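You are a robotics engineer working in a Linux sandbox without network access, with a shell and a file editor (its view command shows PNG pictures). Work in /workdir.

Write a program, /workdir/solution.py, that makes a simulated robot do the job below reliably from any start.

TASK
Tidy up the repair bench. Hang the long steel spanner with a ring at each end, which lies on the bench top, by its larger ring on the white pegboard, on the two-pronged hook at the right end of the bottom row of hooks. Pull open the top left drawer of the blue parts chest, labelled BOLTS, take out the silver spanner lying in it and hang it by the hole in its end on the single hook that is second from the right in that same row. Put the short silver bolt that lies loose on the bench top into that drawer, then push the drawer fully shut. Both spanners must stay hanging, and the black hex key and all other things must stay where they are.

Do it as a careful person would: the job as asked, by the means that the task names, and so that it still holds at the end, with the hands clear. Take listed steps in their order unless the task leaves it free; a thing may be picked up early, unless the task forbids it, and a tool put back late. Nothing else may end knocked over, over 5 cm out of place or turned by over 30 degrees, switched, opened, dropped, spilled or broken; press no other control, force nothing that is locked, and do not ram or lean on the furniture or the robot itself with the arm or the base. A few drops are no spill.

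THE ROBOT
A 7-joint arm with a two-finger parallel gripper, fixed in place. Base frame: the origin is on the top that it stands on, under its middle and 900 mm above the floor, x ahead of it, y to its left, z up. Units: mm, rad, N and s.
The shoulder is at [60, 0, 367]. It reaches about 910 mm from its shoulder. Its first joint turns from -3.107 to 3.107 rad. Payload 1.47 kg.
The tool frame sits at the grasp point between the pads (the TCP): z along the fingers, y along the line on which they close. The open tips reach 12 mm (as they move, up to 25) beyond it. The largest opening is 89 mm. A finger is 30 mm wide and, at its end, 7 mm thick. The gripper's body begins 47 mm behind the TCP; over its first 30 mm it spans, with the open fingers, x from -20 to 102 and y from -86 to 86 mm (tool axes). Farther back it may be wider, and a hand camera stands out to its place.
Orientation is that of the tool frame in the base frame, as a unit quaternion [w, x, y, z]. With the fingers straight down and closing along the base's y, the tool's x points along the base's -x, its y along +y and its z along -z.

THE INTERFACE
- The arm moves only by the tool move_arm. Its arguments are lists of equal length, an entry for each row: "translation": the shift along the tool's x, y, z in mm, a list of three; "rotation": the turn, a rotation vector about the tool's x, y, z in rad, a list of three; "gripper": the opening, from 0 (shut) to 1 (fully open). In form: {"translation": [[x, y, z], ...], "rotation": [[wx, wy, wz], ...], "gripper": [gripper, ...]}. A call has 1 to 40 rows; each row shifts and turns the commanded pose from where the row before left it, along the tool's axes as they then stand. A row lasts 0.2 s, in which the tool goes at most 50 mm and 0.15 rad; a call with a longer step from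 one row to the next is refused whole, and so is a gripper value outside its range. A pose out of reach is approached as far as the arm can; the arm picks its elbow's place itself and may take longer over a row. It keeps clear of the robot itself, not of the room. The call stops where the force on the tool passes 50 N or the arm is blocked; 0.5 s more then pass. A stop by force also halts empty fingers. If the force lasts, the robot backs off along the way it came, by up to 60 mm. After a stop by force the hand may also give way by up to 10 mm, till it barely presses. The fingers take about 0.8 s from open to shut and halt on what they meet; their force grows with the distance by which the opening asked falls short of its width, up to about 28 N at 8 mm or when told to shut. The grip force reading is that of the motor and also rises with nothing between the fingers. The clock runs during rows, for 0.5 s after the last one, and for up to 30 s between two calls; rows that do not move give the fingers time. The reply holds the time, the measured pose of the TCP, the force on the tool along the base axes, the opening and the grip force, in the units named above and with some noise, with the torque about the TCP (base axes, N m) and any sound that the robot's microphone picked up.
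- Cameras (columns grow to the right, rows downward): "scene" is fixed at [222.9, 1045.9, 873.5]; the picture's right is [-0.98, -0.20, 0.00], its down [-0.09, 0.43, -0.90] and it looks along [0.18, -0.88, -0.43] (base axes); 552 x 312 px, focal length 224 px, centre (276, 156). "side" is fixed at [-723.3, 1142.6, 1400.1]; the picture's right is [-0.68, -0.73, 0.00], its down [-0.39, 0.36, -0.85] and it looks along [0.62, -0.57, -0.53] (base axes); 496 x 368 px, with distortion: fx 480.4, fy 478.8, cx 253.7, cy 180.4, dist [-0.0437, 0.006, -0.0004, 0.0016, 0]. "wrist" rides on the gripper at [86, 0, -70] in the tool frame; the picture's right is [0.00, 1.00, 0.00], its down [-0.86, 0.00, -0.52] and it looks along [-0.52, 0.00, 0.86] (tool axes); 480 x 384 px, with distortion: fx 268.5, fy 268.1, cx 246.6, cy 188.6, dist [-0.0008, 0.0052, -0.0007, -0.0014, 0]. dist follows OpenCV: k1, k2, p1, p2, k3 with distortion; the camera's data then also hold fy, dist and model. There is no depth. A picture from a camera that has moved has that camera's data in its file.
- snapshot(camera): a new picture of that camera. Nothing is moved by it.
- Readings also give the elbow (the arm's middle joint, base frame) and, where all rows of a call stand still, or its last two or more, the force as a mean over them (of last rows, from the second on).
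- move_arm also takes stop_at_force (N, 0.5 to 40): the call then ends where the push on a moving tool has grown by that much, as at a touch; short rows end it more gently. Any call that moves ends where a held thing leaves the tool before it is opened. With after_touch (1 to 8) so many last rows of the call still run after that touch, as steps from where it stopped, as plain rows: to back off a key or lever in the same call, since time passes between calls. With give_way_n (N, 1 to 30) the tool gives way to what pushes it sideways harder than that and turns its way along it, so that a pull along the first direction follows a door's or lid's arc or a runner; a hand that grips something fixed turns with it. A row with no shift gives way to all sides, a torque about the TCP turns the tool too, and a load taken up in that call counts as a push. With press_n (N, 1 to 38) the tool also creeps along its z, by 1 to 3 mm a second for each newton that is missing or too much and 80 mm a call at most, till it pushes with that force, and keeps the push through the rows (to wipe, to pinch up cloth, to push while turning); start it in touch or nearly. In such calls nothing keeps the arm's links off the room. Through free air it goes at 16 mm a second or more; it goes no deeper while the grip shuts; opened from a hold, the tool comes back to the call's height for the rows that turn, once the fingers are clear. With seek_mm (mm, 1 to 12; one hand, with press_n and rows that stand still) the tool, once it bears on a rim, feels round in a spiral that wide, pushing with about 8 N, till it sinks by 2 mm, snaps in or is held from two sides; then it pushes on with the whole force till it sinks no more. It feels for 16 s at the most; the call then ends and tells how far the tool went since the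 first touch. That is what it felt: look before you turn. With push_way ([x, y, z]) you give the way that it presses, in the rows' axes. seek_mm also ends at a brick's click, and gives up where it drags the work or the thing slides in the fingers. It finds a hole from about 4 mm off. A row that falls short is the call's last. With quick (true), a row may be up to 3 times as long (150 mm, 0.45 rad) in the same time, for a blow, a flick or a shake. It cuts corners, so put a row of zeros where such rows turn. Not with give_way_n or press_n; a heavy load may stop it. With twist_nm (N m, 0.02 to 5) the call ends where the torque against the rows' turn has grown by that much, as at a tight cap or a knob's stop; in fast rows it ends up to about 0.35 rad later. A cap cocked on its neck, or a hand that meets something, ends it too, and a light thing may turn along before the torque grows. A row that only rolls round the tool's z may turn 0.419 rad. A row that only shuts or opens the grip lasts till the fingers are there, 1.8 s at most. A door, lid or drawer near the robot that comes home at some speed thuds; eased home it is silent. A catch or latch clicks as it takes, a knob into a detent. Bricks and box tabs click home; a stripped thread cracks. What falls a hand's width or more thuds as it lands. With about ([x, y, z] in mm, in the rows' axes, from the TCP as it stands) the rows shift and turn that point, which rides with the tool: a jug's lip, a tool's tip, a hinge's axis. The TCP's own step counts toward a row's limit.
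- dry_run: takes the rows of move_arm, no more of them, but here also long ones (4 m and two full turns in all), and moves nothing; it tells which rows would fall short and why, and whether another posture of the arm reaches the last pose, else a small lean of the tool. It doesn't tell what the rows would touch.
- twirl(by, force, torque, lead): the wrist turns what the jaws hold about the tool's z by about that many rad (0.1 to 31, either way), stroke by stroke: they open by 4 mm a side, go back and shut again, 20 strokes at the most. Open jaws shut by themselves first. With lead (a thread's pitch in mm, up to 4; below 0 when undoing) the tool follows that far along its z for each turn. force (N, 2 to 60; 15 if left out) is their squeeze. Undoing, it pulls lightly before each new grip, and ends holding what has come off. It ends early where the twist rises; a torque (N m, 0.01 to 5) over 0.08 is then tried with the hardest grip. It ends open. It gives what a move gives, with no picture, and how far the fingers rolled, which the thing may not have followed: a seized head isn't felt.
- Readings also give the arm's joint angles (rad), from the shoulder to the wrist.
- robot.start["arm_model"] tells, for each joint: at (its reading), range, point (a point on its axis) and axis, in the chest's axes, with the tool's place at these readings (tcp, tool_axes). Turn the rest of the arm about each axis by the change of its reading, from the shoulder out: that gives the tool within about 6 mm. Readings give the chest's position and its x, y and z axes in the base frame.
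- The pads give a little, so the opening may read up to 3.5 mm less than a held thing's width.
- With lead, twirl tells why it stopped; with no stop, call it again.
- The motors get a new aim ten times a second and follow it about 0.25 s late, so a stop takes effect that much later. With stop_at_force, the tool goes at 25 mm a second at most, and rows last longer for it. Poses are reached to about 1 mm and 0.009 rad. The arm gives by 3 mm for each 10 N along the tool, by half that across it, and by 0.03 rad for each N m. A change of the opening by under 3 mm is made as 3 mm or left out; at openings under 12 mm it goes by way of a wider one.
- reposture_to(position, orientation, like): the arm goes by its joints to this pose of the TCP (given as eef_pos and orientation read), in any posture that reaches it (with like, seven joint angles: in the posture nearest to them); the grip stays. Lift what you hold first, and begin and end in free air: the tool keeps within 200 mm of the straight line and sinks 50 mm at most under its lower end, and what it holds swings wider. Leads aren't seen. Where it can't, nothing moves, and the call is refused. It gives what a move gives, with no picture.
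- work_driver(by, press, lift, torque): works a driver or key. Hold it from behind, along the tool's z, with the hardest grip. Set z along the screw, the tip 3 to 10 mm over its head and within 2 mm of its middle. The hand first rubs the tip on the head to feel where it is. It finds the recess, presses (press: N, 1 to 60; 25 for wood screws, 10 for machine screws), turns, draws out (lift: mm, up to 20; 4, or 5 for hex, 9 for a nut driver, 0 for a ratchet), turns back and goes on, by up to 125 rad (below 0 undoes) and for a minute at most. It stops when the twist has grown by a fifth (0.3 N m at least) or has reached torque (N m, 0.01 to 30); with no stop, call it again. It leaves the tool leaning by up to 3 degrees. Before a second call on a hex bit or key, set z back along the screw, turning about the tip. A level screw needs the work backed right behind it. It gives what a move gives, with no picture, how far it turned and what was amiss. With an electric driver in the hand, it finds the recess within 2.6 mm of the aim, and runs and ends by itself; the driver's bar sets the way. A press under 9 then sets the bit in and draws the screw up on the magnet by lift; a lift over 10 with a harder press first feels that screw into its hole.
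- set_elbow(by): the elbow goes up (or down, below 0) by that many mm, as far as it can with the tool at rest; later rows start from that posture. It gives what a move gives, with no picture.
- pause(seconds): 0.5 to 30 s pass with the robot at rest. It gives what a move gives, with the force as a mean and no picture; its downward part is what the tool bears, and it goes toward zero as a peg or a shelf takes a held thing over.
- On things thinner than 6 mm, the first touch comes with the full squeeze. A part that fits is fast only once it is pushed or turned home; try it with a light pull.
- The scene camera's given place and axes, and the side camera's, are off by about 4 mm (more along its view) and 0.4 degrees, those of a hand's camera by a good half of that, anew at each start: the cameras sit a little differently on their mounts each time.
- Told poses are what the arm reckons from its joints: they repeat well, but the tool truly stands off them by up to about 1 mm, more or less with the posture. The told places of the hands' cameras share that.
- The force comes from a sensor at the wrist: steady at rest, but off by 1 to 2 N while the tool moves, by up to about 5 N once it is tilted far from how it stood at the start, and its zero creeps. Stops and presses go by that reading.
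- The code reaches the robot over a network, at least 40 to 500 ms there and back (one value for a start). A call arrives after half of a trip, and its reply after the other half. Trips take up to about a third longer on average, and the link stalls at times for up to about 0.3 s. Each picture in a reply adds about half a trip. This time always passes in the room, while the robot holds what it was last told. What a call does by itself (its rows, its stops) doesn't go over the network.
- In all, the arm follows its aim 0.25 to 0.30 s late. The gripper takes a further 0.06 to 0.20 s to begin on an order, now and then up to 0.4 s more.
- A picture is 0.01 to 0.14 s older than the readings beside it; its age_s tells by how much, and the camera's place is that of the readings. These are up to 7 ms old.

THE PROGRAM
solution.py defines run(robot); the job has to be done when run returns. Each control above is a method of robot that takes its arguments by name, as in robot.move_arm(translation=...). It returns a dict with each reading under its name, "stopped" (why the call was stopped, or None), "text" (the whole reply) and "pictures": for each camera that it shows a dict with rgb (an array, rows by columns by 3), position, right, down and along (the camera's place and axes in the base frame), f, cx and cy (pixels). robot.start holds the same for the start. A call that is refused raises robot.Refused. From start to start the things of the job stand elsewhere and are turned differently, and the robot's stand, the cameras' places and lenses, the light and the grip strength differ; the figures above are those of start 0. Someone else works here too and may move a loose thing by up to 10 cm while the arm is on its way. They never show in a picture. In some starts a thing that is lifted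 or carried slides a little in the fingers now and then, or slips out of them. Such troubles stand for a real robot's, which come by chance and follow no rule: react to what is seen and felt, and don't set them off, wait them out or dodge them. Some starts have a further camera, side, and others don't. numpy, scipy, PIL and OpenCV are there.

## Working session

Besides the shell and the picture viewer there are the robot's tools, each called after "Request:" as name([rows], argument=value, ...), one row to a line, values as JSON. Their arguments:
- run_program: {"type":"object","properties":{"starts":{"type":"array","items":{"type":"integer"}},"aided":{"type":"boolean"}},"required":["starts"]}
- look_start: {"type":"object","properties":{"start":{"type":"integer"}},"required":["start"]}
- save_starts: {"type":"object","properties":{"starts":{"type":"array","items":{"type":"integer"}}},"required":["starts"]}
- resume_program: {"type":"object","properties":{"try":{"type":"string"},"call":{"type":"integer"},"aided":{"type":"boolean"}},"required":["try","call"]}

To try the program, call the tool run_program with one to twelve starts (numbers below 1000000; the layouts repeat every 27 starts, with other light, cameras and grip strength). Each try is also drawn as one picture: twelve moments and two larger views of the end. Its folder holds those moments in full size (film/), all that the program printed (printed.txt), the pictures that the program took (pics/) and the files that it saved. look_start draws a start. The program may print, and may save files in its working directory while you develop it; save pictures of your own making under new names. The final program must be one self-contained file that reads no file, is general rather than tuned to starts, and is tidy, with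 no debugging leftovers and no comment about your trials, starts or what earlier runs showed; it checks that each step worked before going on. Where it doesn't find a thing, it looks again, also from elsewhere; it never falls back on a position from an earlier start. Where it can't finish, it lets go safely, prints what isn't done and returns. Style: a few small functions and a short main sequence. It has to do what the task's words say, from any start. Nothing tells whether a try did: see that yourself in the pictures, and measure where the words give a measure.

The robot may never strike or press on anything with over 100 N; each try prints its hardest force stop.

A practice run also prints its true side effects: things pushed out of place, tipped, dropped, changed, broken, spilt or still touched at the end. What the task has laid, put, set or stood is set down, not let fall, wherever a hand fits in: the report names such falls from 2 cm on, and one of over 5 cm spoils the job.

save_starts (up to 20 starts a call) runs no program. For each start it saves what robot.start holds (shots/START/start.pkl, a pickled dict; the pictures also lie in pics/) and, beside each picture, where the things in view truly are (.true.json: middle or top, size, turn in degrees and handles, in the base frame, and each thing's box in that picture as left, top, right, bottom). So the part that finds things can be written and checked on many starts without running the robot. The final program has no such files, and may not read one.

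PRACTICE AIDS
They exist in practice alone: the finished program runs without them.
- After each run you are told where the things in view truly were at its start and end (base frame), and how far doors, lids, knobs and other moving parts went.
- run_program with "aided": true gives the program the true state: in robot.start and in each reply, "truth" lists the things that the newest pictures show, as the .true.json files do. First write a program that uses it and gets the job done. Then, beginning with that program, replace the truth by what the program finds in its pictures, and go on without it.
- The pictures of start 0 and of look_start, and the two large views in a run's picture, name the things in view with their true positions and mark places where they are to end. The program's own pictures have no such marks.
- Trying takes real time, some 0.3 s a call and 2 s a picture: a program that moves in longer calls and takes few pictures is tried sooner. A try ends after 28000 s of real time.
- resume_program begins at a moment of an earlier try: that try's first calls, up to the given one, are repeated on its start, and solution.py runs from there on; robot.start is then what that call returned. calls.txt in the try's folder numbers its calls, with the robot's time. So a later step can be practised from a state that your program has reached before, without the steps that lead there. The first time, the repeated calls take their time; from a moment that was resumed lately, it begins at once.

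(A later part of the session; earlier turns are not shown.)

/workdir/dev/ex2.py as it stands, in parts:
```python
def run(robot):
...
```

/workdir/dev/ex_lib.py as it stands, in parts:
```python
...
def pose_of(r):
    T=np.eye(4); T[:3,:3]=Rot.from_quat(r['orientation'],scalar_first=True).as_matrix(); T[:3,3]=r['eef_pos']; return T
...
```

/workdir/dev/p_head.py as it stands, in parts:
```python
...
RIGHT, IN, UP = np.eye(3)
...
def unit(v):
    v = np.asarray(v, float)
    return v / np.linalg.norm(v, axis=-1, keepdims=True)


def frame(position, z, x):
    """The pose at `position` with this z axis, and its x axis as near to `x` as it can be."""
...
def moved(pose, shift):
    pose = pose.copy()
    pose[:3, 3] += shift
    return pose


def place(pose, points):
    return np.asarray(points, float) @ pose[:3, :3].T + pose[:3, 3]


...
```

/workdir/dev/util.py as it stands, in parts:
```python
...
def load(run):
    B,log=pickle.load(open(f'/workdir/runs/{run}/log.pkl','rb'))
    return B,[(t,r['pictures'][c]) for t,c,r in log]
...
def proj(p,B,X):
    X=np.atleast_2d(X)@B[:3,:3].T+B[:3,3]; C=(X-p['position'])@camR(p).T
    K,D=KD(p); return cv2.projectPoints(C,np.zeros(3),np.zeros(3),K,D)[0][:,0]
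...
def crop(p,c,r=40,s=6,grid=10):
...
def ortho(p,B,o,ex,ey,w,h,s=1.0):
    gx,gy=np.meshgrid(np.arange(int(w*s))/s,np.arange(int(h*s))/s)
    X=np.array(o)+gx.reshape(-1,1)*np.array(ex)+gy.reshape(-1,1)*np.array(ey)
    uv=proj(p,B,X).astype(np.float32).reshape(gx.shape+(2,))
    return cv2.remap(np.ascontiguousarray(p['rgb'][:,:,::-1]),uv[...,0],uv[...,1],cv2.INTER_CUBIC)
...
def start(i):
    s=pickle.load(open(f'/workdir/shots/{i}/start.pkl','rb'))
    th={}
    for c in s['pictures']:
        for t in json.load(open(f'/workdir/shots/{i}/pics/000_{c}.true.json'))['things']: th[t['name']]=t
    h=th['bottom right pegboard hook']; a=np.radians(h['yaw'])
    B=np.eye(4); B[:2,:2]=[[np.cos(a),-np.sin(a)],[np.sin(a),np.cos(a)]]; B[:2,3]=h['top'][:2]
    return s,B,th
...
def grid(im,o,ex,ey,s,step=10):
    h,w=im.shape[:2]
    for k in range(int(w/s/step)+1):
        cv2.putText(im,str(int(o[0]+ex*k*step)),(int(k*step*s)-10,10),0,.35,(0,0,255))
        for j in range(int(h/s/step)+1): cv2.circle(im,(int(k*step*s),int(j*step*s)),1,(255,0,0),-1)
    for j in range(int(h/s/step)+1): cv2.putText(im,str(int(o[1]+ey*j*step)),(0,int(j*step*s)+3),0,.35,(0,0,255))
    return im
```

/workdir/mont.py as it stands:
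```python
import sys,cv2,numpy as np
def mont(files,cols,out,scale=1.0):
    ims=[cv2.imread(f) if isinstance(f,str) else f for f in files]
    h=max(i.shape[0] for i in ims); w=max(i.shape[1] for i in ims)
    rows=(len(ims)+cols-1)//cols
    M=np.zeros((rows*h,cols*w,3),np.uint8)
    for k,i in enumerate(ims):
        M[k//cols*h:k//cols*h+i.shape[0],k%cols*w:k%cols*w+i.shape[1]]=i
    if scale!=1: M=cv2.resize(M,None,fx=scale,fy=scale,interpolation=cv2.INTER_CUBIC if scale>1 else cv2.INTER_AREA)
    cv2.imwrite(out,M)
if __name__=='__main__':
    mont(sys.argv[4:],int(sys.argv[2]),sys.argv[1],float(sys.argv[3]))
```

View /workdir/v/a.png

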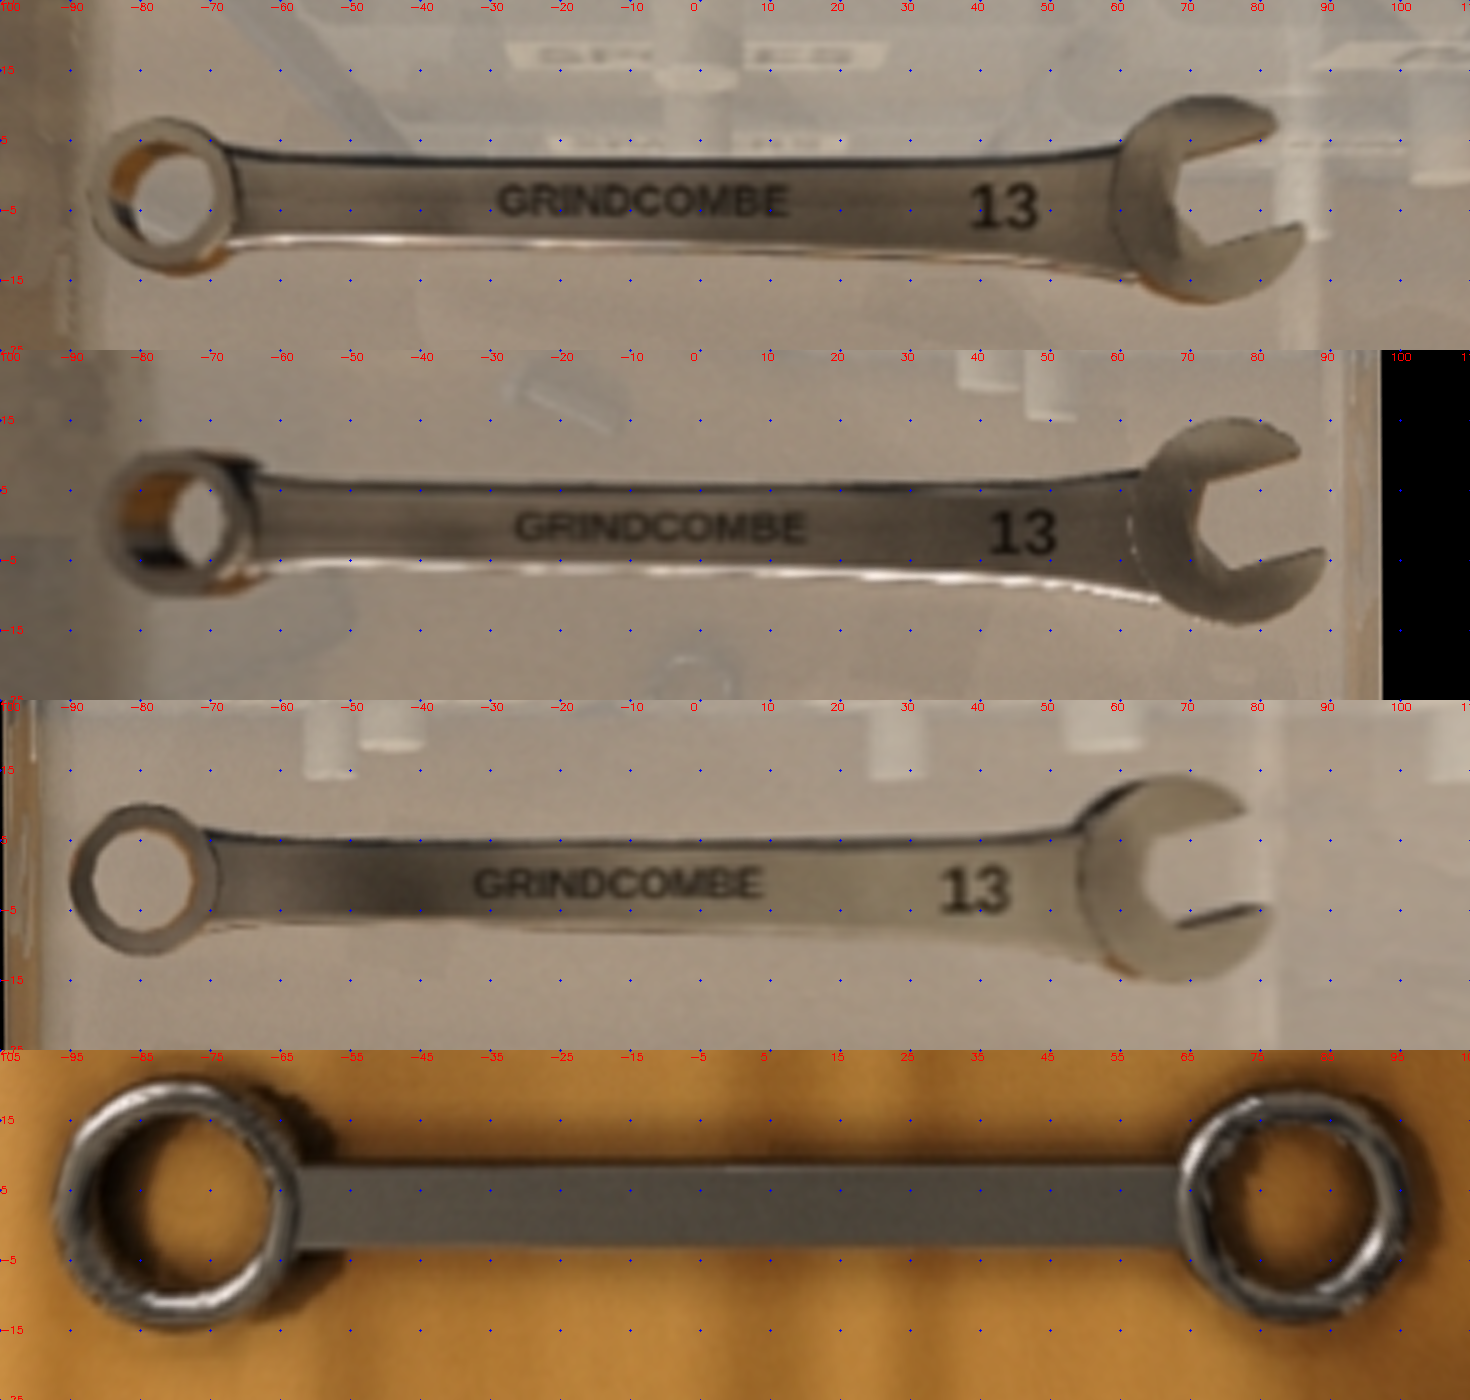

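```bash
cd /workdir; cat > /tmp/a.py <<'E'
import sys; sys.path.insert(0,'/workdir/dev')
from util import *
from scipy.spatial.transform import Rotation
from ex_lib import pose_of
# mean finger picture over all starts
ims=[start(i)[0]['pictures']['wrist']['rgb'].astype(float) for i in range(40)]
M=np.mean([(im.max(2)<55)*1.0 for im in ims],0)
s,B,th=start(0); p=dict(s['pictures']['wrist']); T=pose_of(s)
print(T[:3,:3].T@(p['position']-T[:3,3]),[T[:3,:3].T@p[k] for k in('right','down','along')])
out=[]
q=dict(p); q['rgb']=np.uint8(np.dstack([255-M*255]*3))
p2=dict(p); p2['rgb']=np.uint8(255*(p['rgb']/255.)**.45)
for pp in(q,p2):
  for c,sg in(((95,290),-1),((395,290),1)):
    o=crop(pp,c,70,4)
    for X in [[(15,44.4,-25),(15,44.4,12),(-15,44.4,12),(-15,44.4,-25)],[(15,44.4,12),(15,51.4,12),(15,51.4,-25)]]:
        uv=proj(p,T,np.array(X)*[1,sg,1]); cv2.polylines(o,[np.int32((uv-[c[0]-70,c[1]-70])*4)],False,(0,255,0),1)
    out.append(o)
for i,c in[(3,'side'),(1,'side'),(15,'side'),(9,'side'),(11,'side'),(7,'side'),(2,'side'),(21,'scene')]:
    s,B,th=start(i); p=s['pictures'][c]; T=pose_of(s); d=T[:3,:3].T@(p['position']-T[:3,3]); print(i,d)
s,B,th=start(3); T=pose_of(s); out.append(grid(ortho(s['pictures']['side'],T,(-140,0,-230),(1,0,0),(0,0,1),280,280,2),(-140,-230),1,1,2,20))
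s,B,th=start(11); T=pose_of(s); out.append(grid(ortho(s['pictures']['scene'],T,(0,-140,-230),(0,1,0),(0,0,1),280,280,2),(-140,-230),1,1,2,20))
mont([out[i] for i in(0,1,4,2,3,5)],3,'/workdir/v/a.png')
E
python3 /tmp/a.py
```

```text
[ 85.36  -0.16 -69.97] [array([0., 1., 0.]), array([-0.86,  0.  , -0.52]), array([-0.52, -0.  ,  0.86])]
3 [  -6.4  660.9 -390.1]
1 [-162.3 -917.3 -611.8]
15 [1529.6  -738.26 -742.24]
9 [ 528.1 -881.  -496.1]
11 [ 718.92 -150.06 -639.24]
7 [ 534.83  617.   -619.93]
2 [-224.8 -884.5 -540.9]
21 [ 196.37 -916.82  -52.33]
```

View /workdir/v/a.png

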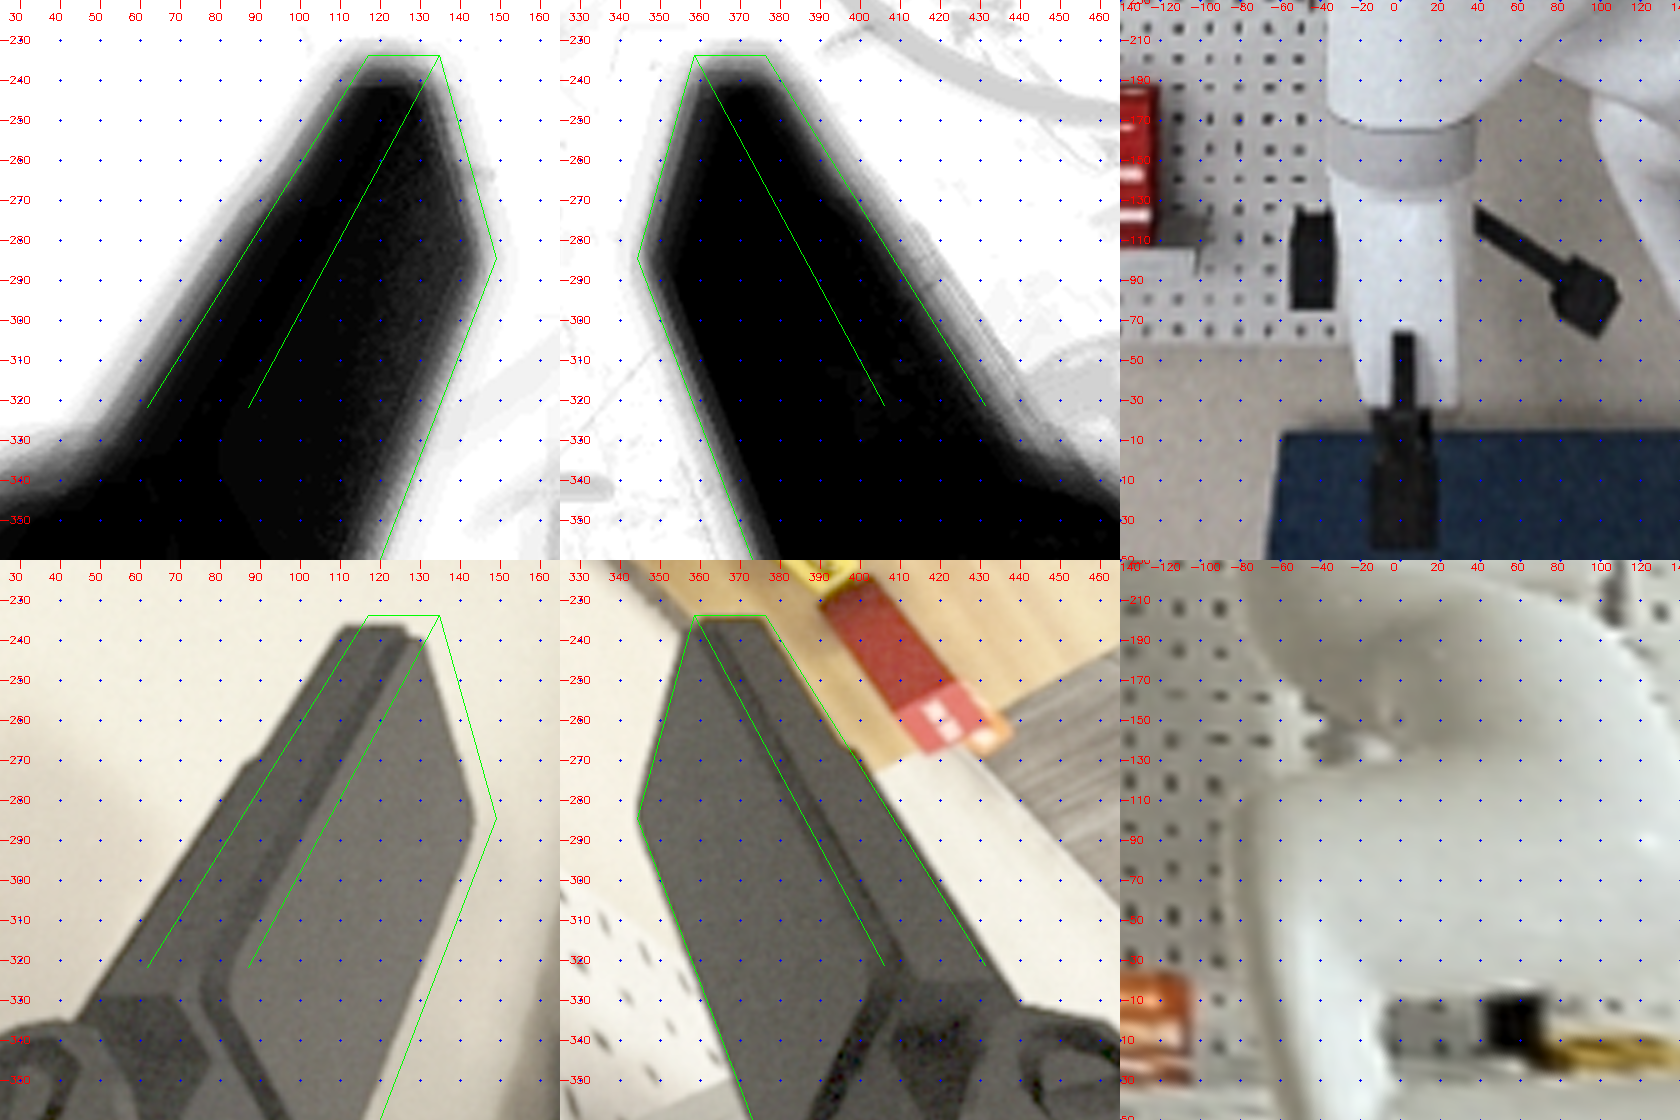

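```bash
cd /workdir; cat > dev/p_vis.py <<'E'

# ---------------------------------------------------------------- pictures

class View:
    """A picture, and where the points of one frame (`origin`, a pose in the base frame) fall in it."""

    def __init__(self, picture, origin, shift=0.0):
        left, _, right = np.linalg.svd([picture["right"], picture["down"], picture["along"]])
        self.axes = left @ right @ origin[:3, :3]
        self.eye = place(np.linalg.inv(origin), picture["position"] + shift)
        self.focal = np.array([picture["f"], picture.get("fy", picture["f"])])
        self.centre = np.array([picture["cx"], picture["cy"]]) - 0.5
        self.dist = picture.get("dist", np.zeros(5))
        self.rgb = np.asarray(picture["rgb"], np.float32)
        self.fields = {}

    def project(self, points):
        x, y, depth = np.moveaxis(((points - self.eye) @ self.axes.T).astype(np.float32), -1, 0)
        x, y = (np.clip(v / np.maximum(depth, 1), -2, 2) for v in (x, y))
        k1, k2, p1, p2, k3 = map(float, self.dist)
        r = x * x + y * y
        gain = 1 + r * (k1 + r * (k2 + r * k3)) + 2 * (p1 * y + p2 * x)
        return (np.stack([x * gain + p2 * r, y * gain + p1 * r], -1) * self.focal + self.centre).astype(np.float32)

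    def sample(self, image, points):
        """The image's values at points (rows, columns, 3); zero outside the picture."""
        return cv2.remap(image, self.project(points), None, cv2.INTER_LINEAR)

    def fit(self, pieces, blur):
        """How well each outline (outlines, pieces, 2 ends, 3) lies on edges: a value for each piece, 1 at best."""
        if blur not in self.fields:
            self.fields[blur] = edge_field(self.rgb, blur)
        ends = self.project(pieces)
        field = cv2.remap(self.fields[blur], (ends[:, :, 0] + ends[:, :, 1]) / 2, None, cv2.INTER_LINEAR)
        return (field * doubled(ends[:, :, 1] - ends[:, :, 0])).sum(-1)


def doubled(way):
    """The direction of a line as (cos, sin) of twice its angle, the same for both of its senses."""
    x, y = way[..., 0], way[..., 1]
    return np.stack([x * x - y * y, 2 * x * y], -1) / (x * x + y * y + 1e-9)[..., None]


def edge_field(rgb, blur):
    """The doubled direction of the edges, weighted by a strength that levels off."""
    level = cv2.GaussianBlur(np.sqrt(rgb + 4), (0, 0), 0.7)
    dx, dy = cv2.Sobel(level, -1, 1, 0) / 8, cv2.Sobel(level, -1, 0, 1) / 8
    power = (dx * dx + dy * dy).mean(-1)
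    field = np.dstack([(dy * dy - dx * dx).mean(-1), -2 * (dx * dy).mean(-1)]) / ((power + 0.012) ** 0.78)[..., None]
    return cv2.GaussianBlur(field, (0, 0), blur) if blur else field


def polyline(corners, step):
    """A line through the corners, cut into short pieces."""
    corners = np.asarray(corners, float)
    runs = [np.linspace(a, b, int(np.linalg.norm(b - a) / step) + 2) for a, b in zip(corners, corners[1:])]
    return np.concatenate([np.stack([run[:-1], run[1:]], 1) for run in runs])


def arc(x, z, radius, first=0, last=360, step=2.5):
    angles = np.radians(np.linspace(first, last, int(np.radians(last - first) * radius / step) + 2))
    return polyline(np.c_[x + radius * np.cos(angles), radius * np.sin(angles), np.full(len(angles), z)], 99)


def posed(pose, changes):
    """The pose after each change: a shift and a rotation vector, in the pose's own axes."""
    poses = np.tile(np.eye(4), (len(changes), 1, 1))
    poses[:, :3, :3], poses[:, :3, 3] = Rotation.from_rotvec(changes[:, 3:]).as_matrix(), changes[:, :3]
    return pose @ poses


def refine(views, outline, pose, spread, trials=1500):
    """The pose, within about `spread` (3 shifts, 3 turns) of the given one, where the outline best meets the edges."""
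    random, outlines = np.random.default_rng(0), [outline(view, pose) for view in views]

    def score(changes, blur):
        poses = posed(pose, changes).astype(np.float32)
        return np.concatenate([view.fit((pieces.reshape(-1, 3).astype(np.float32) @ poses[:, :3, :3].transpose(0, 2, 1)
                                         + poses[:, None, :3, 3]).reshape(len(poses), -1, 2, 3), blur)
                               for view, pieces in zip(views, outlines)], 1).mean(1)

    spread = np.asarray(spread, float)
    best = random.uniform(-1, 1, (trials, 6)) * spread
    best[0] = 0
    for blur in (3, 2, 2, 1, 1, 1, 0, 0, 0, 0):
        elite = best[np.argsort(-score(best, blur))[:20]]
        steps = elite[random.integers(20, size=400)] - elite[random.integers(20, size=400)]
        steps = steps * random.random((400, 1)) + random.normal(0, 0.005 + 0.015 * blur, (400, 6)) * spread
        best = np.clip(np.r_[elite, elite[random.integers(20, size=400)] + steps], -1.3 * spread, 1.3 * spread)
    scores = score(best, 0)
    return posed(pose, best[[scores.argmax()]])[0], scores.max()

E
cat >> dev/util.py <<'E'
def draw(view,pieces,pose,s=2,im=None,col=(0,255,0)):
    if im is None: im=cv2.resize(np.uint8(view.rgb[:,:,::-1]),None,fx=s,fy=s,interpolation=cv2.INTER_CUBIC)
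    uv=view.project(pieces@pose[:3,:3].T+pose[:3,3])
    for a,b in uv: cv2.line(im,tuple(np.int32(((a+.5)*s-.5)*8)),tuple(np.int32(((b+.5)*s-.5)*8)),col,1,cv2.LINE_AA,3)
    return im
E
cat > /tmp/a.py <<'E'
import sys,time; sys.path.insert(0,'/workdir/dev')
from util import *
from ex_lib import pose_of
exec(open('dev/p_head.py').read()+open('dev/p_vis.py').read())
def fingers(y):
    one=np.concatenate([polyline([(15,y+7,-4),(15,y+7,12),(15,y+1.5,12)],1.0),polyline([(13,y,11),(-14,y,11),(-14,y,-22)],1.5)])
    return np.r_[one,one*[1,-1,1]]
R=[];ims=[]
for i in range(40):
    s,B,th=start(i); T=pose_of(s); v=View(s['pictures']['wrist'],T); t=time.time()
    F=fingers(s['opening']/2)
    P,sc=refine([v],lambda v,p:F,np.eye(4),[7,7,7,0,0,0]); R.append(P[:3,3])
    if i<14: print(i,v.eye,P[:3,3],round(sc,2),round(time.time()-t,2),s['opening'])
    if i<6: ims.append(draw(v,F,P)[420:])
print(np.mean(R,0),np.std(R,0),np.abs(R).max(0))
mont(ims,2,'v/a.png')
E
python3 /tmp/a.py
```

```text
0 [ 85.36  -0.16 -69.97] [ 0.57 -1.05 -0.88] 1.29 0.25 88.8
1 [ 85.5  -0.1 -69.8] [ 2.73 -0.18 -0.05] 1.3 0.25 88.9
2 [ 85.6  -0.1 -69.8] [-0.44 -1.51 -0.54] 0.97 0.24 88.8
3 [ 85.8  -0.1 -69.9] [-0.29  1.   -3.8 ] 1.16 0.22 88.7
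4 [ 86.   0. -70.] [ 0.65 -0.86  0.88] 1.16 0.23 88.7
5 [ 85.46  -0.27 -69.97] [ 1.73  0.59 -1.24] 1.3 0.23 88.7
6 [ 85.64  -0.17 -69.83] [-0.03 -0.53 -0.25] 1.31 0.23 88.7
7 [ 85.66  -0.1  -70.27] [ 3.24 -0.68 -0.46] 1.27 0.22 88.7
8 [ 85.6    0.14 -70.3 ] [ 2.03  1.32 -5.96] 1.3 0.21 88.8
9 [ 85.4  -0.3 -69.7] [-2.62  0.63  1.52] 1.29 0.23 88.8
10 [ 85.74   0.09 -70.03] [-0.18  0.41 -2.39] 1.18 0.2 88.8
11 [ 85.76   0.07 -70.17] [-0.44  0.34  0.9 ] 1.32 0.19 88.8
12 [ 85.5   -0.04 -70.1 ] [0.9  0.3  1.15] 1.11 0.19 88.9
13 [ 85.8   -0.08 -70.  ] [ 4.53 -0.84 -3.21] 1.26 0.19 88.7
[ 0.41 -0.01 -0.95] [2.05 1.15 1.99] [4.6  2.36 5.96]
```

View /workdir/v/a.png

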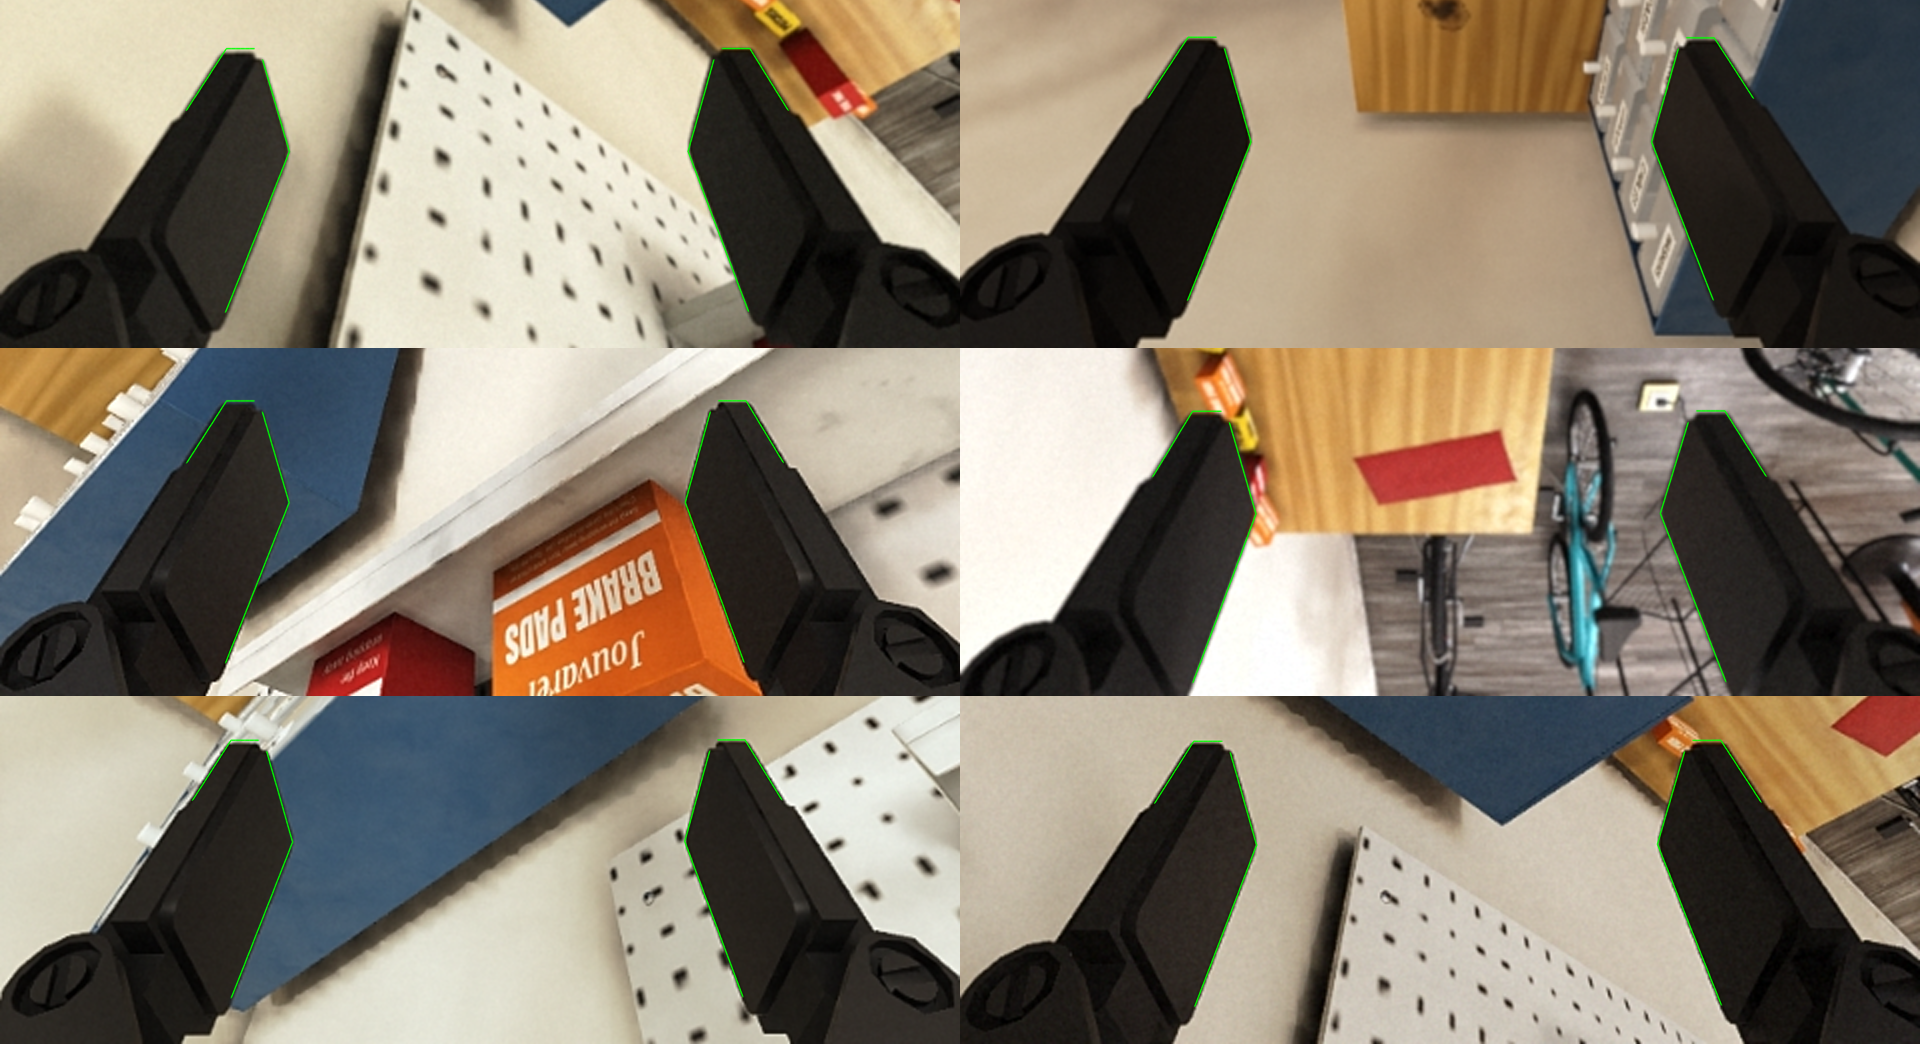

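```bash
cd /workdir; cat > /tmp/a.py <<'E'
import sys,time; sys.path.insert(0,'/workdir/dev')
from util import *
from ex_lib import pose_of
exec(open('dev/p_head.py').read()+open('dev/p_vis.py').read())
def fingers(y,m):
    xf,zt,yo,zp,xr,yo2=m
    one=np.concatenate([np.array([np.linspace((xf,y+yo2,-3),(xf,y+yo,zt-1),15),np.linspace((xf,y+6,zt),(xf,y+2,zt),15),np.linspace((12,y,zp),(-12,y,zp),15),np.linspace((xr,y,9),(xr,y,-22),15)])[:,[k,k+1]] for k in range(14)])
    return np.r_[one,one*[1,-1,1]]
V=[]
for i in range(40):
    s,B,th=start(i); V.append((View(s['pictures']['wrist'],pose_of(s)),s['opening']/2))
m=np.array([15,12,7,11,-14,7.])
for it in range(3):
    P=[refine([v],lambda v,p:fingers(y,m),np.eye(4),[7,7,7,.0,0,.01]) for v,y in V]
    R=np.array([p[0][:3,3] for p in P]); print(m,np.mean([p[1] for p in P]),R.mean(0),R.std(0))
    def cost(m): return -np.mean([v.fit(place(moved(p[0],-R.mean(0)*(it<2)),fingers(y,m))[None],0).mean() for (v,y),p in zip(V,P)])
    m=minimize(cost,m,method='Powell',options=dict(xtol=.02)).x
print(m,R[:4])
E
python3 /tmp/a.py
cat > dev/p_find.py <<'E'

def flat_map(view, image, height, xs, ys):
    """The image as it lies on the level plane at that height, over a grid."""
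    return view.sample(image, np.dstack([*np.meshgrid(xs, ys), np.full((len(ys), len(xs)), height)]))


def warmth(view):
    """High on wood, near zero on grey and below zero on blue."""
    red, _, blue = cv2.split(cv2.GaussianBlur(view.rgb, (0, 0), 0.8))
    return (red - blue) / (red + blue + 15)


def locate_bench(pictures):
    """The rough pose of the chest's front left foot, from where its blue top and the wooden bench top show."""
    cell, grid = 15, np.arange(-1500, 1501, 15.0)
    views = [View(picture, np.eye(4)) for picture in pictures]
    blue = sum(flat_map(v, np.clip((-warmth(v) - 0.1) * 12, -0.5, 1), CHEST[2], grid, grid) for v in views)
    wood = sum(flat_map(v, np.clip((warmth(v) - 0.3) * 12, -0.5, 1), 0, grid, grid) for v in views)
    x, y = np.meshgrid(*[np.arange(-66, 67) * cell] * 2)
    best = (-np.inf, None)
    for yaw in np.radians(np.arange(0, 360, 3)):
        right, back = x * np.cos(yaw) + y * np.sin(yaw), y * np.cos(yaw) - x * np.sin(yaw)
        score = 0
        for image, low, high, rim in ((blue, (0, 0), CHEST[:2], 45), (wood, BENCH[0], BENCH[1], 90)):
            outside = np.maximum.reduce([low[0] - right, right - high[0], low[1] - back, back - high[1]])
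            inner, outer = outside < 0, (outside >= 0) & (outside < rim)
            template = inner / inner.sum() - 0.5 * outer / outer.sum()
            score = score + cv2.filter2D(image, -1, template.astype(np.float32), borderType=cv2.BORDER_CONSTANT)
        score[np.hypot(*np.meshgrid(grid, grid)) > 1000] = -np.inf
        row, column = np.unravel_index(score.argmax(), score.shape)
        if score[row, column] > best[0]:
            best = score[row, column], frame((grid[column], grid[row], 0), UP, np.array([np.cos(yaw), np.sin(yaw), 0]))
    return best[1], best[0]

E
cat > /tmp/b.py <<'E'
import sys,time; sys.path.insert(0,'/workdir/dev')
from util import *
from ex_lib import pose_of
CHEST=(596,180,360); BENCH=((-732,-398),(616,200))
exec(open('dev/p_head.py').read()+open('dev/p_vis.py').read()+open('dev/p_find.py').read())
for i in range(40):
    s,B,th=start(i); B=B@moved(np.eye(4),[-36,-142,0]); out=[]
    for cams in(('scene','wrist'),('scene','wrist','side')):
        t=time.time(); P,sc=locate_bench([s['pictures'][c] for c in cams]); E=np.linalg.inv(B)@P
        out+=[E[:2,3].round(),round(np.degrees(np.arctan2(E[1,0],E[0,0]))),round(float(sc),2)]
    print(i,*out,round(time.time()-t,1))
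E
python3 /tmp/b.py
```

```text
[ 15.  12.   7.  11. -14.   7.] 1.252526 [ 0.32 -0.02 -1.2 ] [2.03 1.15 2.  ]
[ 15.67  10.04   7.22  10.54 -14.06   7.26] 1.4302763 [0.02 0.02 0.03] [2.06 1.15 2.03]
[ 15.72  10.03   7.22  10.56 -14.08   7.21] 1.4305074 [ 0.01  0.02 -0.  ] [2.06 1.15 2.03]
[ 15.72  10.03   7.22  10.57 -14.08   7.21] [[ 0.07 -1.23  0.14]
 [ 2.24 -0.17  0.91]
 [-0.72 -1.52  0.32]
 [-0.79  0.89 -2.81]]
0 [-28.   5.] 0 2.24 [-6.  5.] 0 3.39 0.7
1 [-2. -9.] 0 2.32 [-2. -9.] 0 4.1 0.7
2 [-13.   1.] 0 2.14 [-13.   1.] 0 3.71 0.7
3 [-92.  -4.] 0 2.09 [-107.   -4.] 0 3.35 0.7
4 [-4.  8.] 0 2.64 [-4.  8.] 0 4.13 0.7
5 [-91.   5.] 0 2.41 [-49.   5.] 0 3.84 0.7
6 [-6.  5.] 0 1.41 [-28.   5.] 0 2.94 0.8
7 [-6.  5.] 0 1.81 [-6.  5.] 0 3.44 0.8
8 [-91.   5.] 0 2.09 [-49.   5.] 0 3.49 0.8
9 [ -2. -24.] 0 1.52 [-2. -9.] 0 2.83 0.7
10 [-77.  -4.] -3 2.04 [-77.  -4.] 0 3.36 0.8
11 [-2. -9.] 0 1.81 [-2. -9.] 0 3.45 0.9
12 [-67.   8.] 0 1.72 [-25.   8.] 0 2.86 0.9
13 [-91.   5.] 0 1.11 [-102.   -6.] 0 2.41 0.7
14 [-14.  -3.] 0 2.52 [-4.  8.] 0 4.02 0.7
15 [ 13. -24.] -3 1.18 [-2. -9.] 0 2.74 0.7
16 [-122.   -4.] 0 1.71 [-122.   -4.] -3 2.83 0.7
17 [ -4. -14.] 3 2.58 [ -4. -14.] 3 3.93 0.7
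18 [-112.    5.] 0 2.02 [-38.  -6.] 0 3.55 0.7
19 [-4.  8.] 0 2.16 [-14.  -3.] 0 3.57 0.7
20 [-47. -19.] -6 1.74 [-62.  -4.] -3 2.6 0.7
21 [-14.  -3.] 0 1.89 [ -4. -14.] 0 3.39 0.9
22 [-2. -9.] 0 1.5 [-2.  6.] 0 3.02 0.8
23 [-6.  5.] 0 1.53 [-6.  5.] 0 2.74 0.8
24 [-4.  8.] 0 2.44 [ 7. -3.] 3 4.08 0.7
25 [-92.  -4.] 0 1.92 [-92.  -4.] 0 3.25 0.8
26 [-4.  8.] 0 2.63 [-4.  8.] 0 3.71 0.7
27 [-134.    5.] 0 1.54 [-59.  -6.] 0 3.02 0.7
28 [ -2. -39.] 3 1.18 [-2. -9.] 0 2.67 0.7
29 [-2. -9.] 0 2.3 [-2. -9.] 0 4.15 0.7
30 [-122.  -19.] -6 1.4 [-2. -4.] 0 2.5 0.7
31 [-4.  8.] 0 2.32 [-4.  8.] 0 3.91 0.7
32 [-49.   5.] 0 2.23 [-28.   5.] 0 3.87 0.7
33 [-49.   5.] 0 2.14 [-28.   5.] 0 3.75 0.7
34 [-6.  5.] 0 1.7 [-6.  5.] 0 3.18 0.7
35 [-70.   5.] 0 2.07 [-70.   5.] 0 3.34 0.7
36 [ -2. -24.] 0 1.69 [-2. -9.] 0 3.12 0.8
37 [-77. -19.] -3 2.02 [-92.  -4.] 0 3.22 0.7
38 [-2.  6.] 0 0.52 [-2. -9.] 0 2.12 0.8
39 [-14.  -3.] 0 2.24 [-14.  -3.] 0 3.56 0.8
```

```bash
cd /workdir; cat >> dev/p_find.py <<'E'

def finger_outline(opening):
    y = opening / 2
    one = np.r_[polyline([(15.7, y + 7.2, -3), (15.7, y + 7.2, 9)], 0.9), polyline([(15.7, y + 6, 10), (15.7, y + 2, 10)], 0.3),
                polyline([(12, y, 10.6), (-12, y, 10.6)], 1.8), polyline([(-14.1, y, 9), (-14.1, y, -22)], 2.3)]
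    return np.r_[one, one * [1, -1, 1]]


def chest_outline(view, pose):
    """The edges of the chest that the camera can see, and those of the bench top."""
    eye, size = place(np.linalg.inv(pose), view.eye), np.array(CHEST)
    corners = [np.array(c) for c in itertools.product((0, 1), repeat=3)]
    lines = [polyline([a * size, b * size], 12) for a, b in itertools.combinations(corners, 2) if np.abs(a - b).sum() == 1
             and ((a == b) & np.where(a == 1, eye > size, eye < 0)).any()]
    (left, front), (right, back) = BENCH
    return np.concatenate(lines + [polyline([(0, back, 0), (left, back, 0), (left, front, 0), (right, front, 0), (right, 0, 0)], 30)])

E
cat > dev/offl.py <<'E'
import sys,time; sys.path.insert(0,'/workdir/dev')
from util import *
from ex_lib import pose_of
CHEST=(596,180,360); BENCH=((-732,-398),(616,200))
exec(open('/workdir/dev/p_head.py').read()+open('/workdir/dev/p_vis.py').read()+open('/workdir/dev/p_find.py').read())
def calib(s):
    F=finger_outline(s['opening']); P,sc=refine([View(s['pictures']['wrist'],pose_of(s))],lambda v,p:F,np.eye(4),[8,6,8,0,0,.01]); return -P[:3,3]
E
cat > /tmp/b.py <<'E'
exec(open('/workdir/dev/offl.py').read())
V=[]
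for i in range(40):
    s,B,th=start(i); V.append(View(s['pictures']['wrist'],B,pose_of(s)[:3,:3]@calib(s)))
def cost(m):
    global CHEST,BENCH
    CHEST=(m[1]-m[0],m[3]-m[2],m[4]); BENCH=((m[5]-m[0],m[6]-m[2]),(m[7]-m[0],m[8]-m[2])); P=moved(np.eye(4),[m[0],m[2],0])
    return -np.mean([v.fit(place(P,chest_outline(v,P))[None],bl).mean() for v in V])
m=np.array([-36,560,-142,38,360,-768,-540,580,58.])
for bl in(2,1):
  for it in range(2):
    for k in range(9):
        xs=np.arange(-6,6.1,1 if bl==2 else .5)*(1 if bl==2 else .4); c=[cost(m+np.eye(9)[k]*x) for x in xs]; m[k]+=xs[np.argmin(c)]
  print(m,min(c))
E
python3 /tmp/b.py
```

```text
[ -36.  552. -141.   40.  358. -767. -539.  592.   67.] -0.24375792
[ -37.2  550.8 -140.4   39.8  358.  -766.6 -540.   591.4   71.8] -0.30286285
```

```bash
cd /workdir; sed -i 's/^CHEST=.*/CHEST=(598,180,358); BENCH=((-730,-400),(625,200)); ORG=np.array([-37,-140.4,0])/' dev/offl.py; cat > /tmp/b.py <<'E'
exec(open('/workdir/dev/offl.py').read())
for i in range(40):
    s,B,th=start(i); B=B@moved(np.eye(4),ORG); out=[]
    for cams in(('scene','wrist'),('scene','wrist','side')):
        t=time.time(); P,sc=locate_bench([s['pictures'][c] for c in cams])
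        P,sc=refine([View(s['pictures'][c],np.eye(4)) for c in cams],chest_outline,P,[150,45,0,0,0,.13],8000)
        E=np.linalg.inv(B)@P
        out+=[E[:2,3].round(),round(np.degrees(np.arctan2(E[1,0],E[0,0])),1),round(float(sc),2)]
    print(i,*out,round(time.time()-t,1))
E
python3 /tmp/b.py | paste - -
```

```text
0 [ 3. -0.] 0.8 0.46 [ 4. -0.] 0.6 0.46 3.4	1 [ 1. -3.] 0.3 0.52 [-1. -3.] 0.3 0.58 3.6
2 [-5. -2.] 0.6 0.57 [-4. -2.] 0.3 0.51 3.6	3 [-2. -1.] 0.1 0.48 [ 2. -1.] 0.1 0.51 3.3
4 [ 1. -2.] 1.3 0.61 [0. 0.] 0.5 0.58 3.1	5 [-1. -1.] 0.2 0.56 [-1. -1.] 0.2 0.6 3.3
6 [15.  2.] -0.1 0.39 [5. 1.] 0.3 0.42 2.9	7 [ 3. -0.] -0.2 0.45 [-0. -1.] -0.3 0.45 3.2
8 [-2. -2.] 0.5 0.46 [ 4. -1.] 0.2 0.51 3.0	9 [-1.  2.] 0.2 0.48 [-3.  1.] -0.3 0.46 3.9
10 [ 4. -0.] -0.3 0.5 [ 4. -0.] -0.2 0.51 3.8	11 [2. 1.] 0.0 0.49 [3. 1.] 0.3 0.52 4.3
12 [-2.  0.] 0.3 0.33 [-1.  2.] 0.1 0.35 3.3	13 [ 0. -1.] -0.1 0.44 [ 0. -1.] -0.1 0.48 4.2
14 [-1. -1.] 0.3 0.46 [-2. -1.] 0.3 0.48 4.7	15 [ 6. -3.] 0.1 0.44 [ 1. -3.] 0.3 0.52 4.4
16 [1. 1.] 0.0 0.48 [-3.  1.] 0.2 0.45 5.0	17 [-12.  -4.] 0.3 0.5 [ 1. -4.] 0.6 0.54 4.6
18 [15.  2.] 0.1 0.48 [-4.  1.] 0.0 0.45 4.7	19 [0. 1.] 0.3 0.56 [-3. -1.] 0.6 0.6 4.6
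20 [-2.  1.] 0.2 0.38 [ 5. -2.] -0.1 0.36 4.7	21 [-0. -2.] 0.1 0.54 [-1. -2.] 0.1 0.53 4.9
22 [-2.  3.] -1.0 0.42 [0. 2.] 0.3 0.54 4.5	23 [5. 1.] 0.1 0.49 [5. 1.] 0.2 0.47 4.4
24 [0. 2.] 0.6 0.57 [2. 3.] 0.8 0.58 4.8	25 [ 0. -0.] 0.0 0.52 [-1. -0.] 0.0 0.51 4.6
26 [ 1. -1.] 0.2 0.52 [ 0. -1.] 0.2 0.52 4.4	27 [-3.  1.] 0.1 0.47 [5. 1.] 0.0 0.47 4.2
28 [-12.   0.] 0.1 0.53 [0. 0.] -0.2 0.59 4.4	29 [8. 2.] 0.2 0.55 [2. 1.] 0.2 0.54 4.5
30 [1. 0.] -0.5 0.37 [2. 0.] -0.2 0.45 3.4	31 [ 4. -0.] 0.2 0.54 [ 4. -0.] 0.2 0.57 4.0
32 [ 0. -3.] -0.1 0.48 [-1. -3.] -0.1 0.51 4.3	33 [ 3. -2.] 0.0 0.53 [ 2. -2.] 0.2 0.51 3.9
34 [ 7. -4.] 2.8 0.45 [-1. -3.] 0.3 0.46 4.0	35 [ 3. -3.] 0.5 0.51 [-1. -4.] 0.8 0.53 3.7
36 [-4. -3.] -2.0 0.34 [-2. -4.] 0.3 0.44 3.7	37 [-1. -2.] -0.6 0.45 [-1. -1.] -0.2 0.49 4.3
38 [-0.  2.] 0.2 0.49 [0. 2.] 0.2 0.53 4.3	39 [-0. -1.] -0.1 0.53 [ 1. -2.] -0.1 0.48 4.5
```

```bash
cd /workdir; cat >> dev/p_find.py <<'E'

def rod_outline(view, pose, rods, radius):
    """The two sides of each straight rod, as the camera sees them."""
    eye, sides = place(np.linalg.inv(pose), view.eye), []
    for a, b, step in rods:
        aside = radius * unit(np.cross(np.subtract(b, a), a - eye))
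        sides += [polyline([a + sign * aside, b + sign * aside], step) for sign in (1, -1)]
    return np.concatenate(sides)

E
cat > /tmp/b.py <<'E'
exec(open('/workdir/dev/offl.py').read())
B,L=load('003_start1'); s=start(1)[0]; d=calib(s); B=B@moved(np.eye(4),ORG)
Rt=B[:3,:3]@frame([0,0,0],IN,UP)[:3,:3]
V=[View(p,B,Rt@d) for t,p in L[:10]]
P=[dict(p,position=p['position']+Rt@d,cx=p['cx']-.5,cy=p['cy']-.5) for t,p in L[:10]]
def T(name,*o): print(name,*tri(B,[(P[i],np.array(uv,float)) for i,uv in o]))
T('R left tip',(3,(224.5,80.3)),(4,(342.8,122.2)),(5,(107.5,121.5)))
T('3 tip',(7,(247,78.3)),(8,(357.3,118.2)),(9,(135.7,117.5)))
T('hole',(7,(246.5,127)),(8,(312,149)),(9,(180,148.7)))
T('hole',(3,(247.3,127)),(4,(312.3,148.7)),(5,(180.6,148.4)))
ims=[]
for vs,us,m in(([3,4,5],(-11,11),[37,105,740,114.5,722,191,719.5,2.4]),([7,8,9],(0,),[-217,114.5,739.5,124,722,191,719.5,2.4])):
    def out(v,m):
        rods=[]
        for u in us:
            a,b,c=np.array([[m[0]+u,m[1],m[2]],[m[0]+u,m[3],m[4]],[m[0]+u,m[5],m[6]]]); rods+=[(a+.05*(b-a),b+.1*(a-b),np.linalg.norm(b-a)/12.3),(b+.1*(c-b),c+.1*(b-c),np.linalg.norm(c-b)/20.3)]
        return rod_outline(v,np.eye(4),rods,m[7])
    f=lambda m:-np.mean([V[i].fit(out(V[i],m)[None],0).mean() for i in vs])
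    m=np.array(m,float); r=minimize(f,m,method='Nelder-Mead',options=dict(initial_simplex=np.r_[m[None],m+np.eye(8)*.5])); print(r.x,r.fun,f(m))
    for i in vs:
        im=draw(V[i],out(V[i],r.x),np.eye(4),5); c=np.int32(V[i].project(np.array([m[0],140,730.]))*5); ims.append(im[c[1]-170:c[1]+170,c[0]-280:c[0]+280])
mont(ims,3,'v/a.png')
E
python3 /tmp/b.py
```

```text
R left tip [ 26.36 104.04 740.61] [[0.1, -0.3], [-0.1, -0.3], [0.1, 0.6]]
3 tip [-216.95  113.31  739.81] [[0.3, 0.2], [-0.1, 0.4], [-0.2, -0.6]]
hole [-217.48  196.46  686.93] [[0.0, 0.4], [0.1, 0.2], [-0.1, -0.6]]
hole [ 37.05 197.6  686.8 ] [[0.0, -0.1], [-0.0, -0.1], [0.0, 0.3]]
[ 37.11 104.36 739.7  111.29 722.53 193.56 718.24   1.88] -0.6947951912879944 -0.52234936
[-216.96  113.98  738.52  121.44  721.84  193.87  718.13    2.12] -0.8296244740486145 -0.69201255
```

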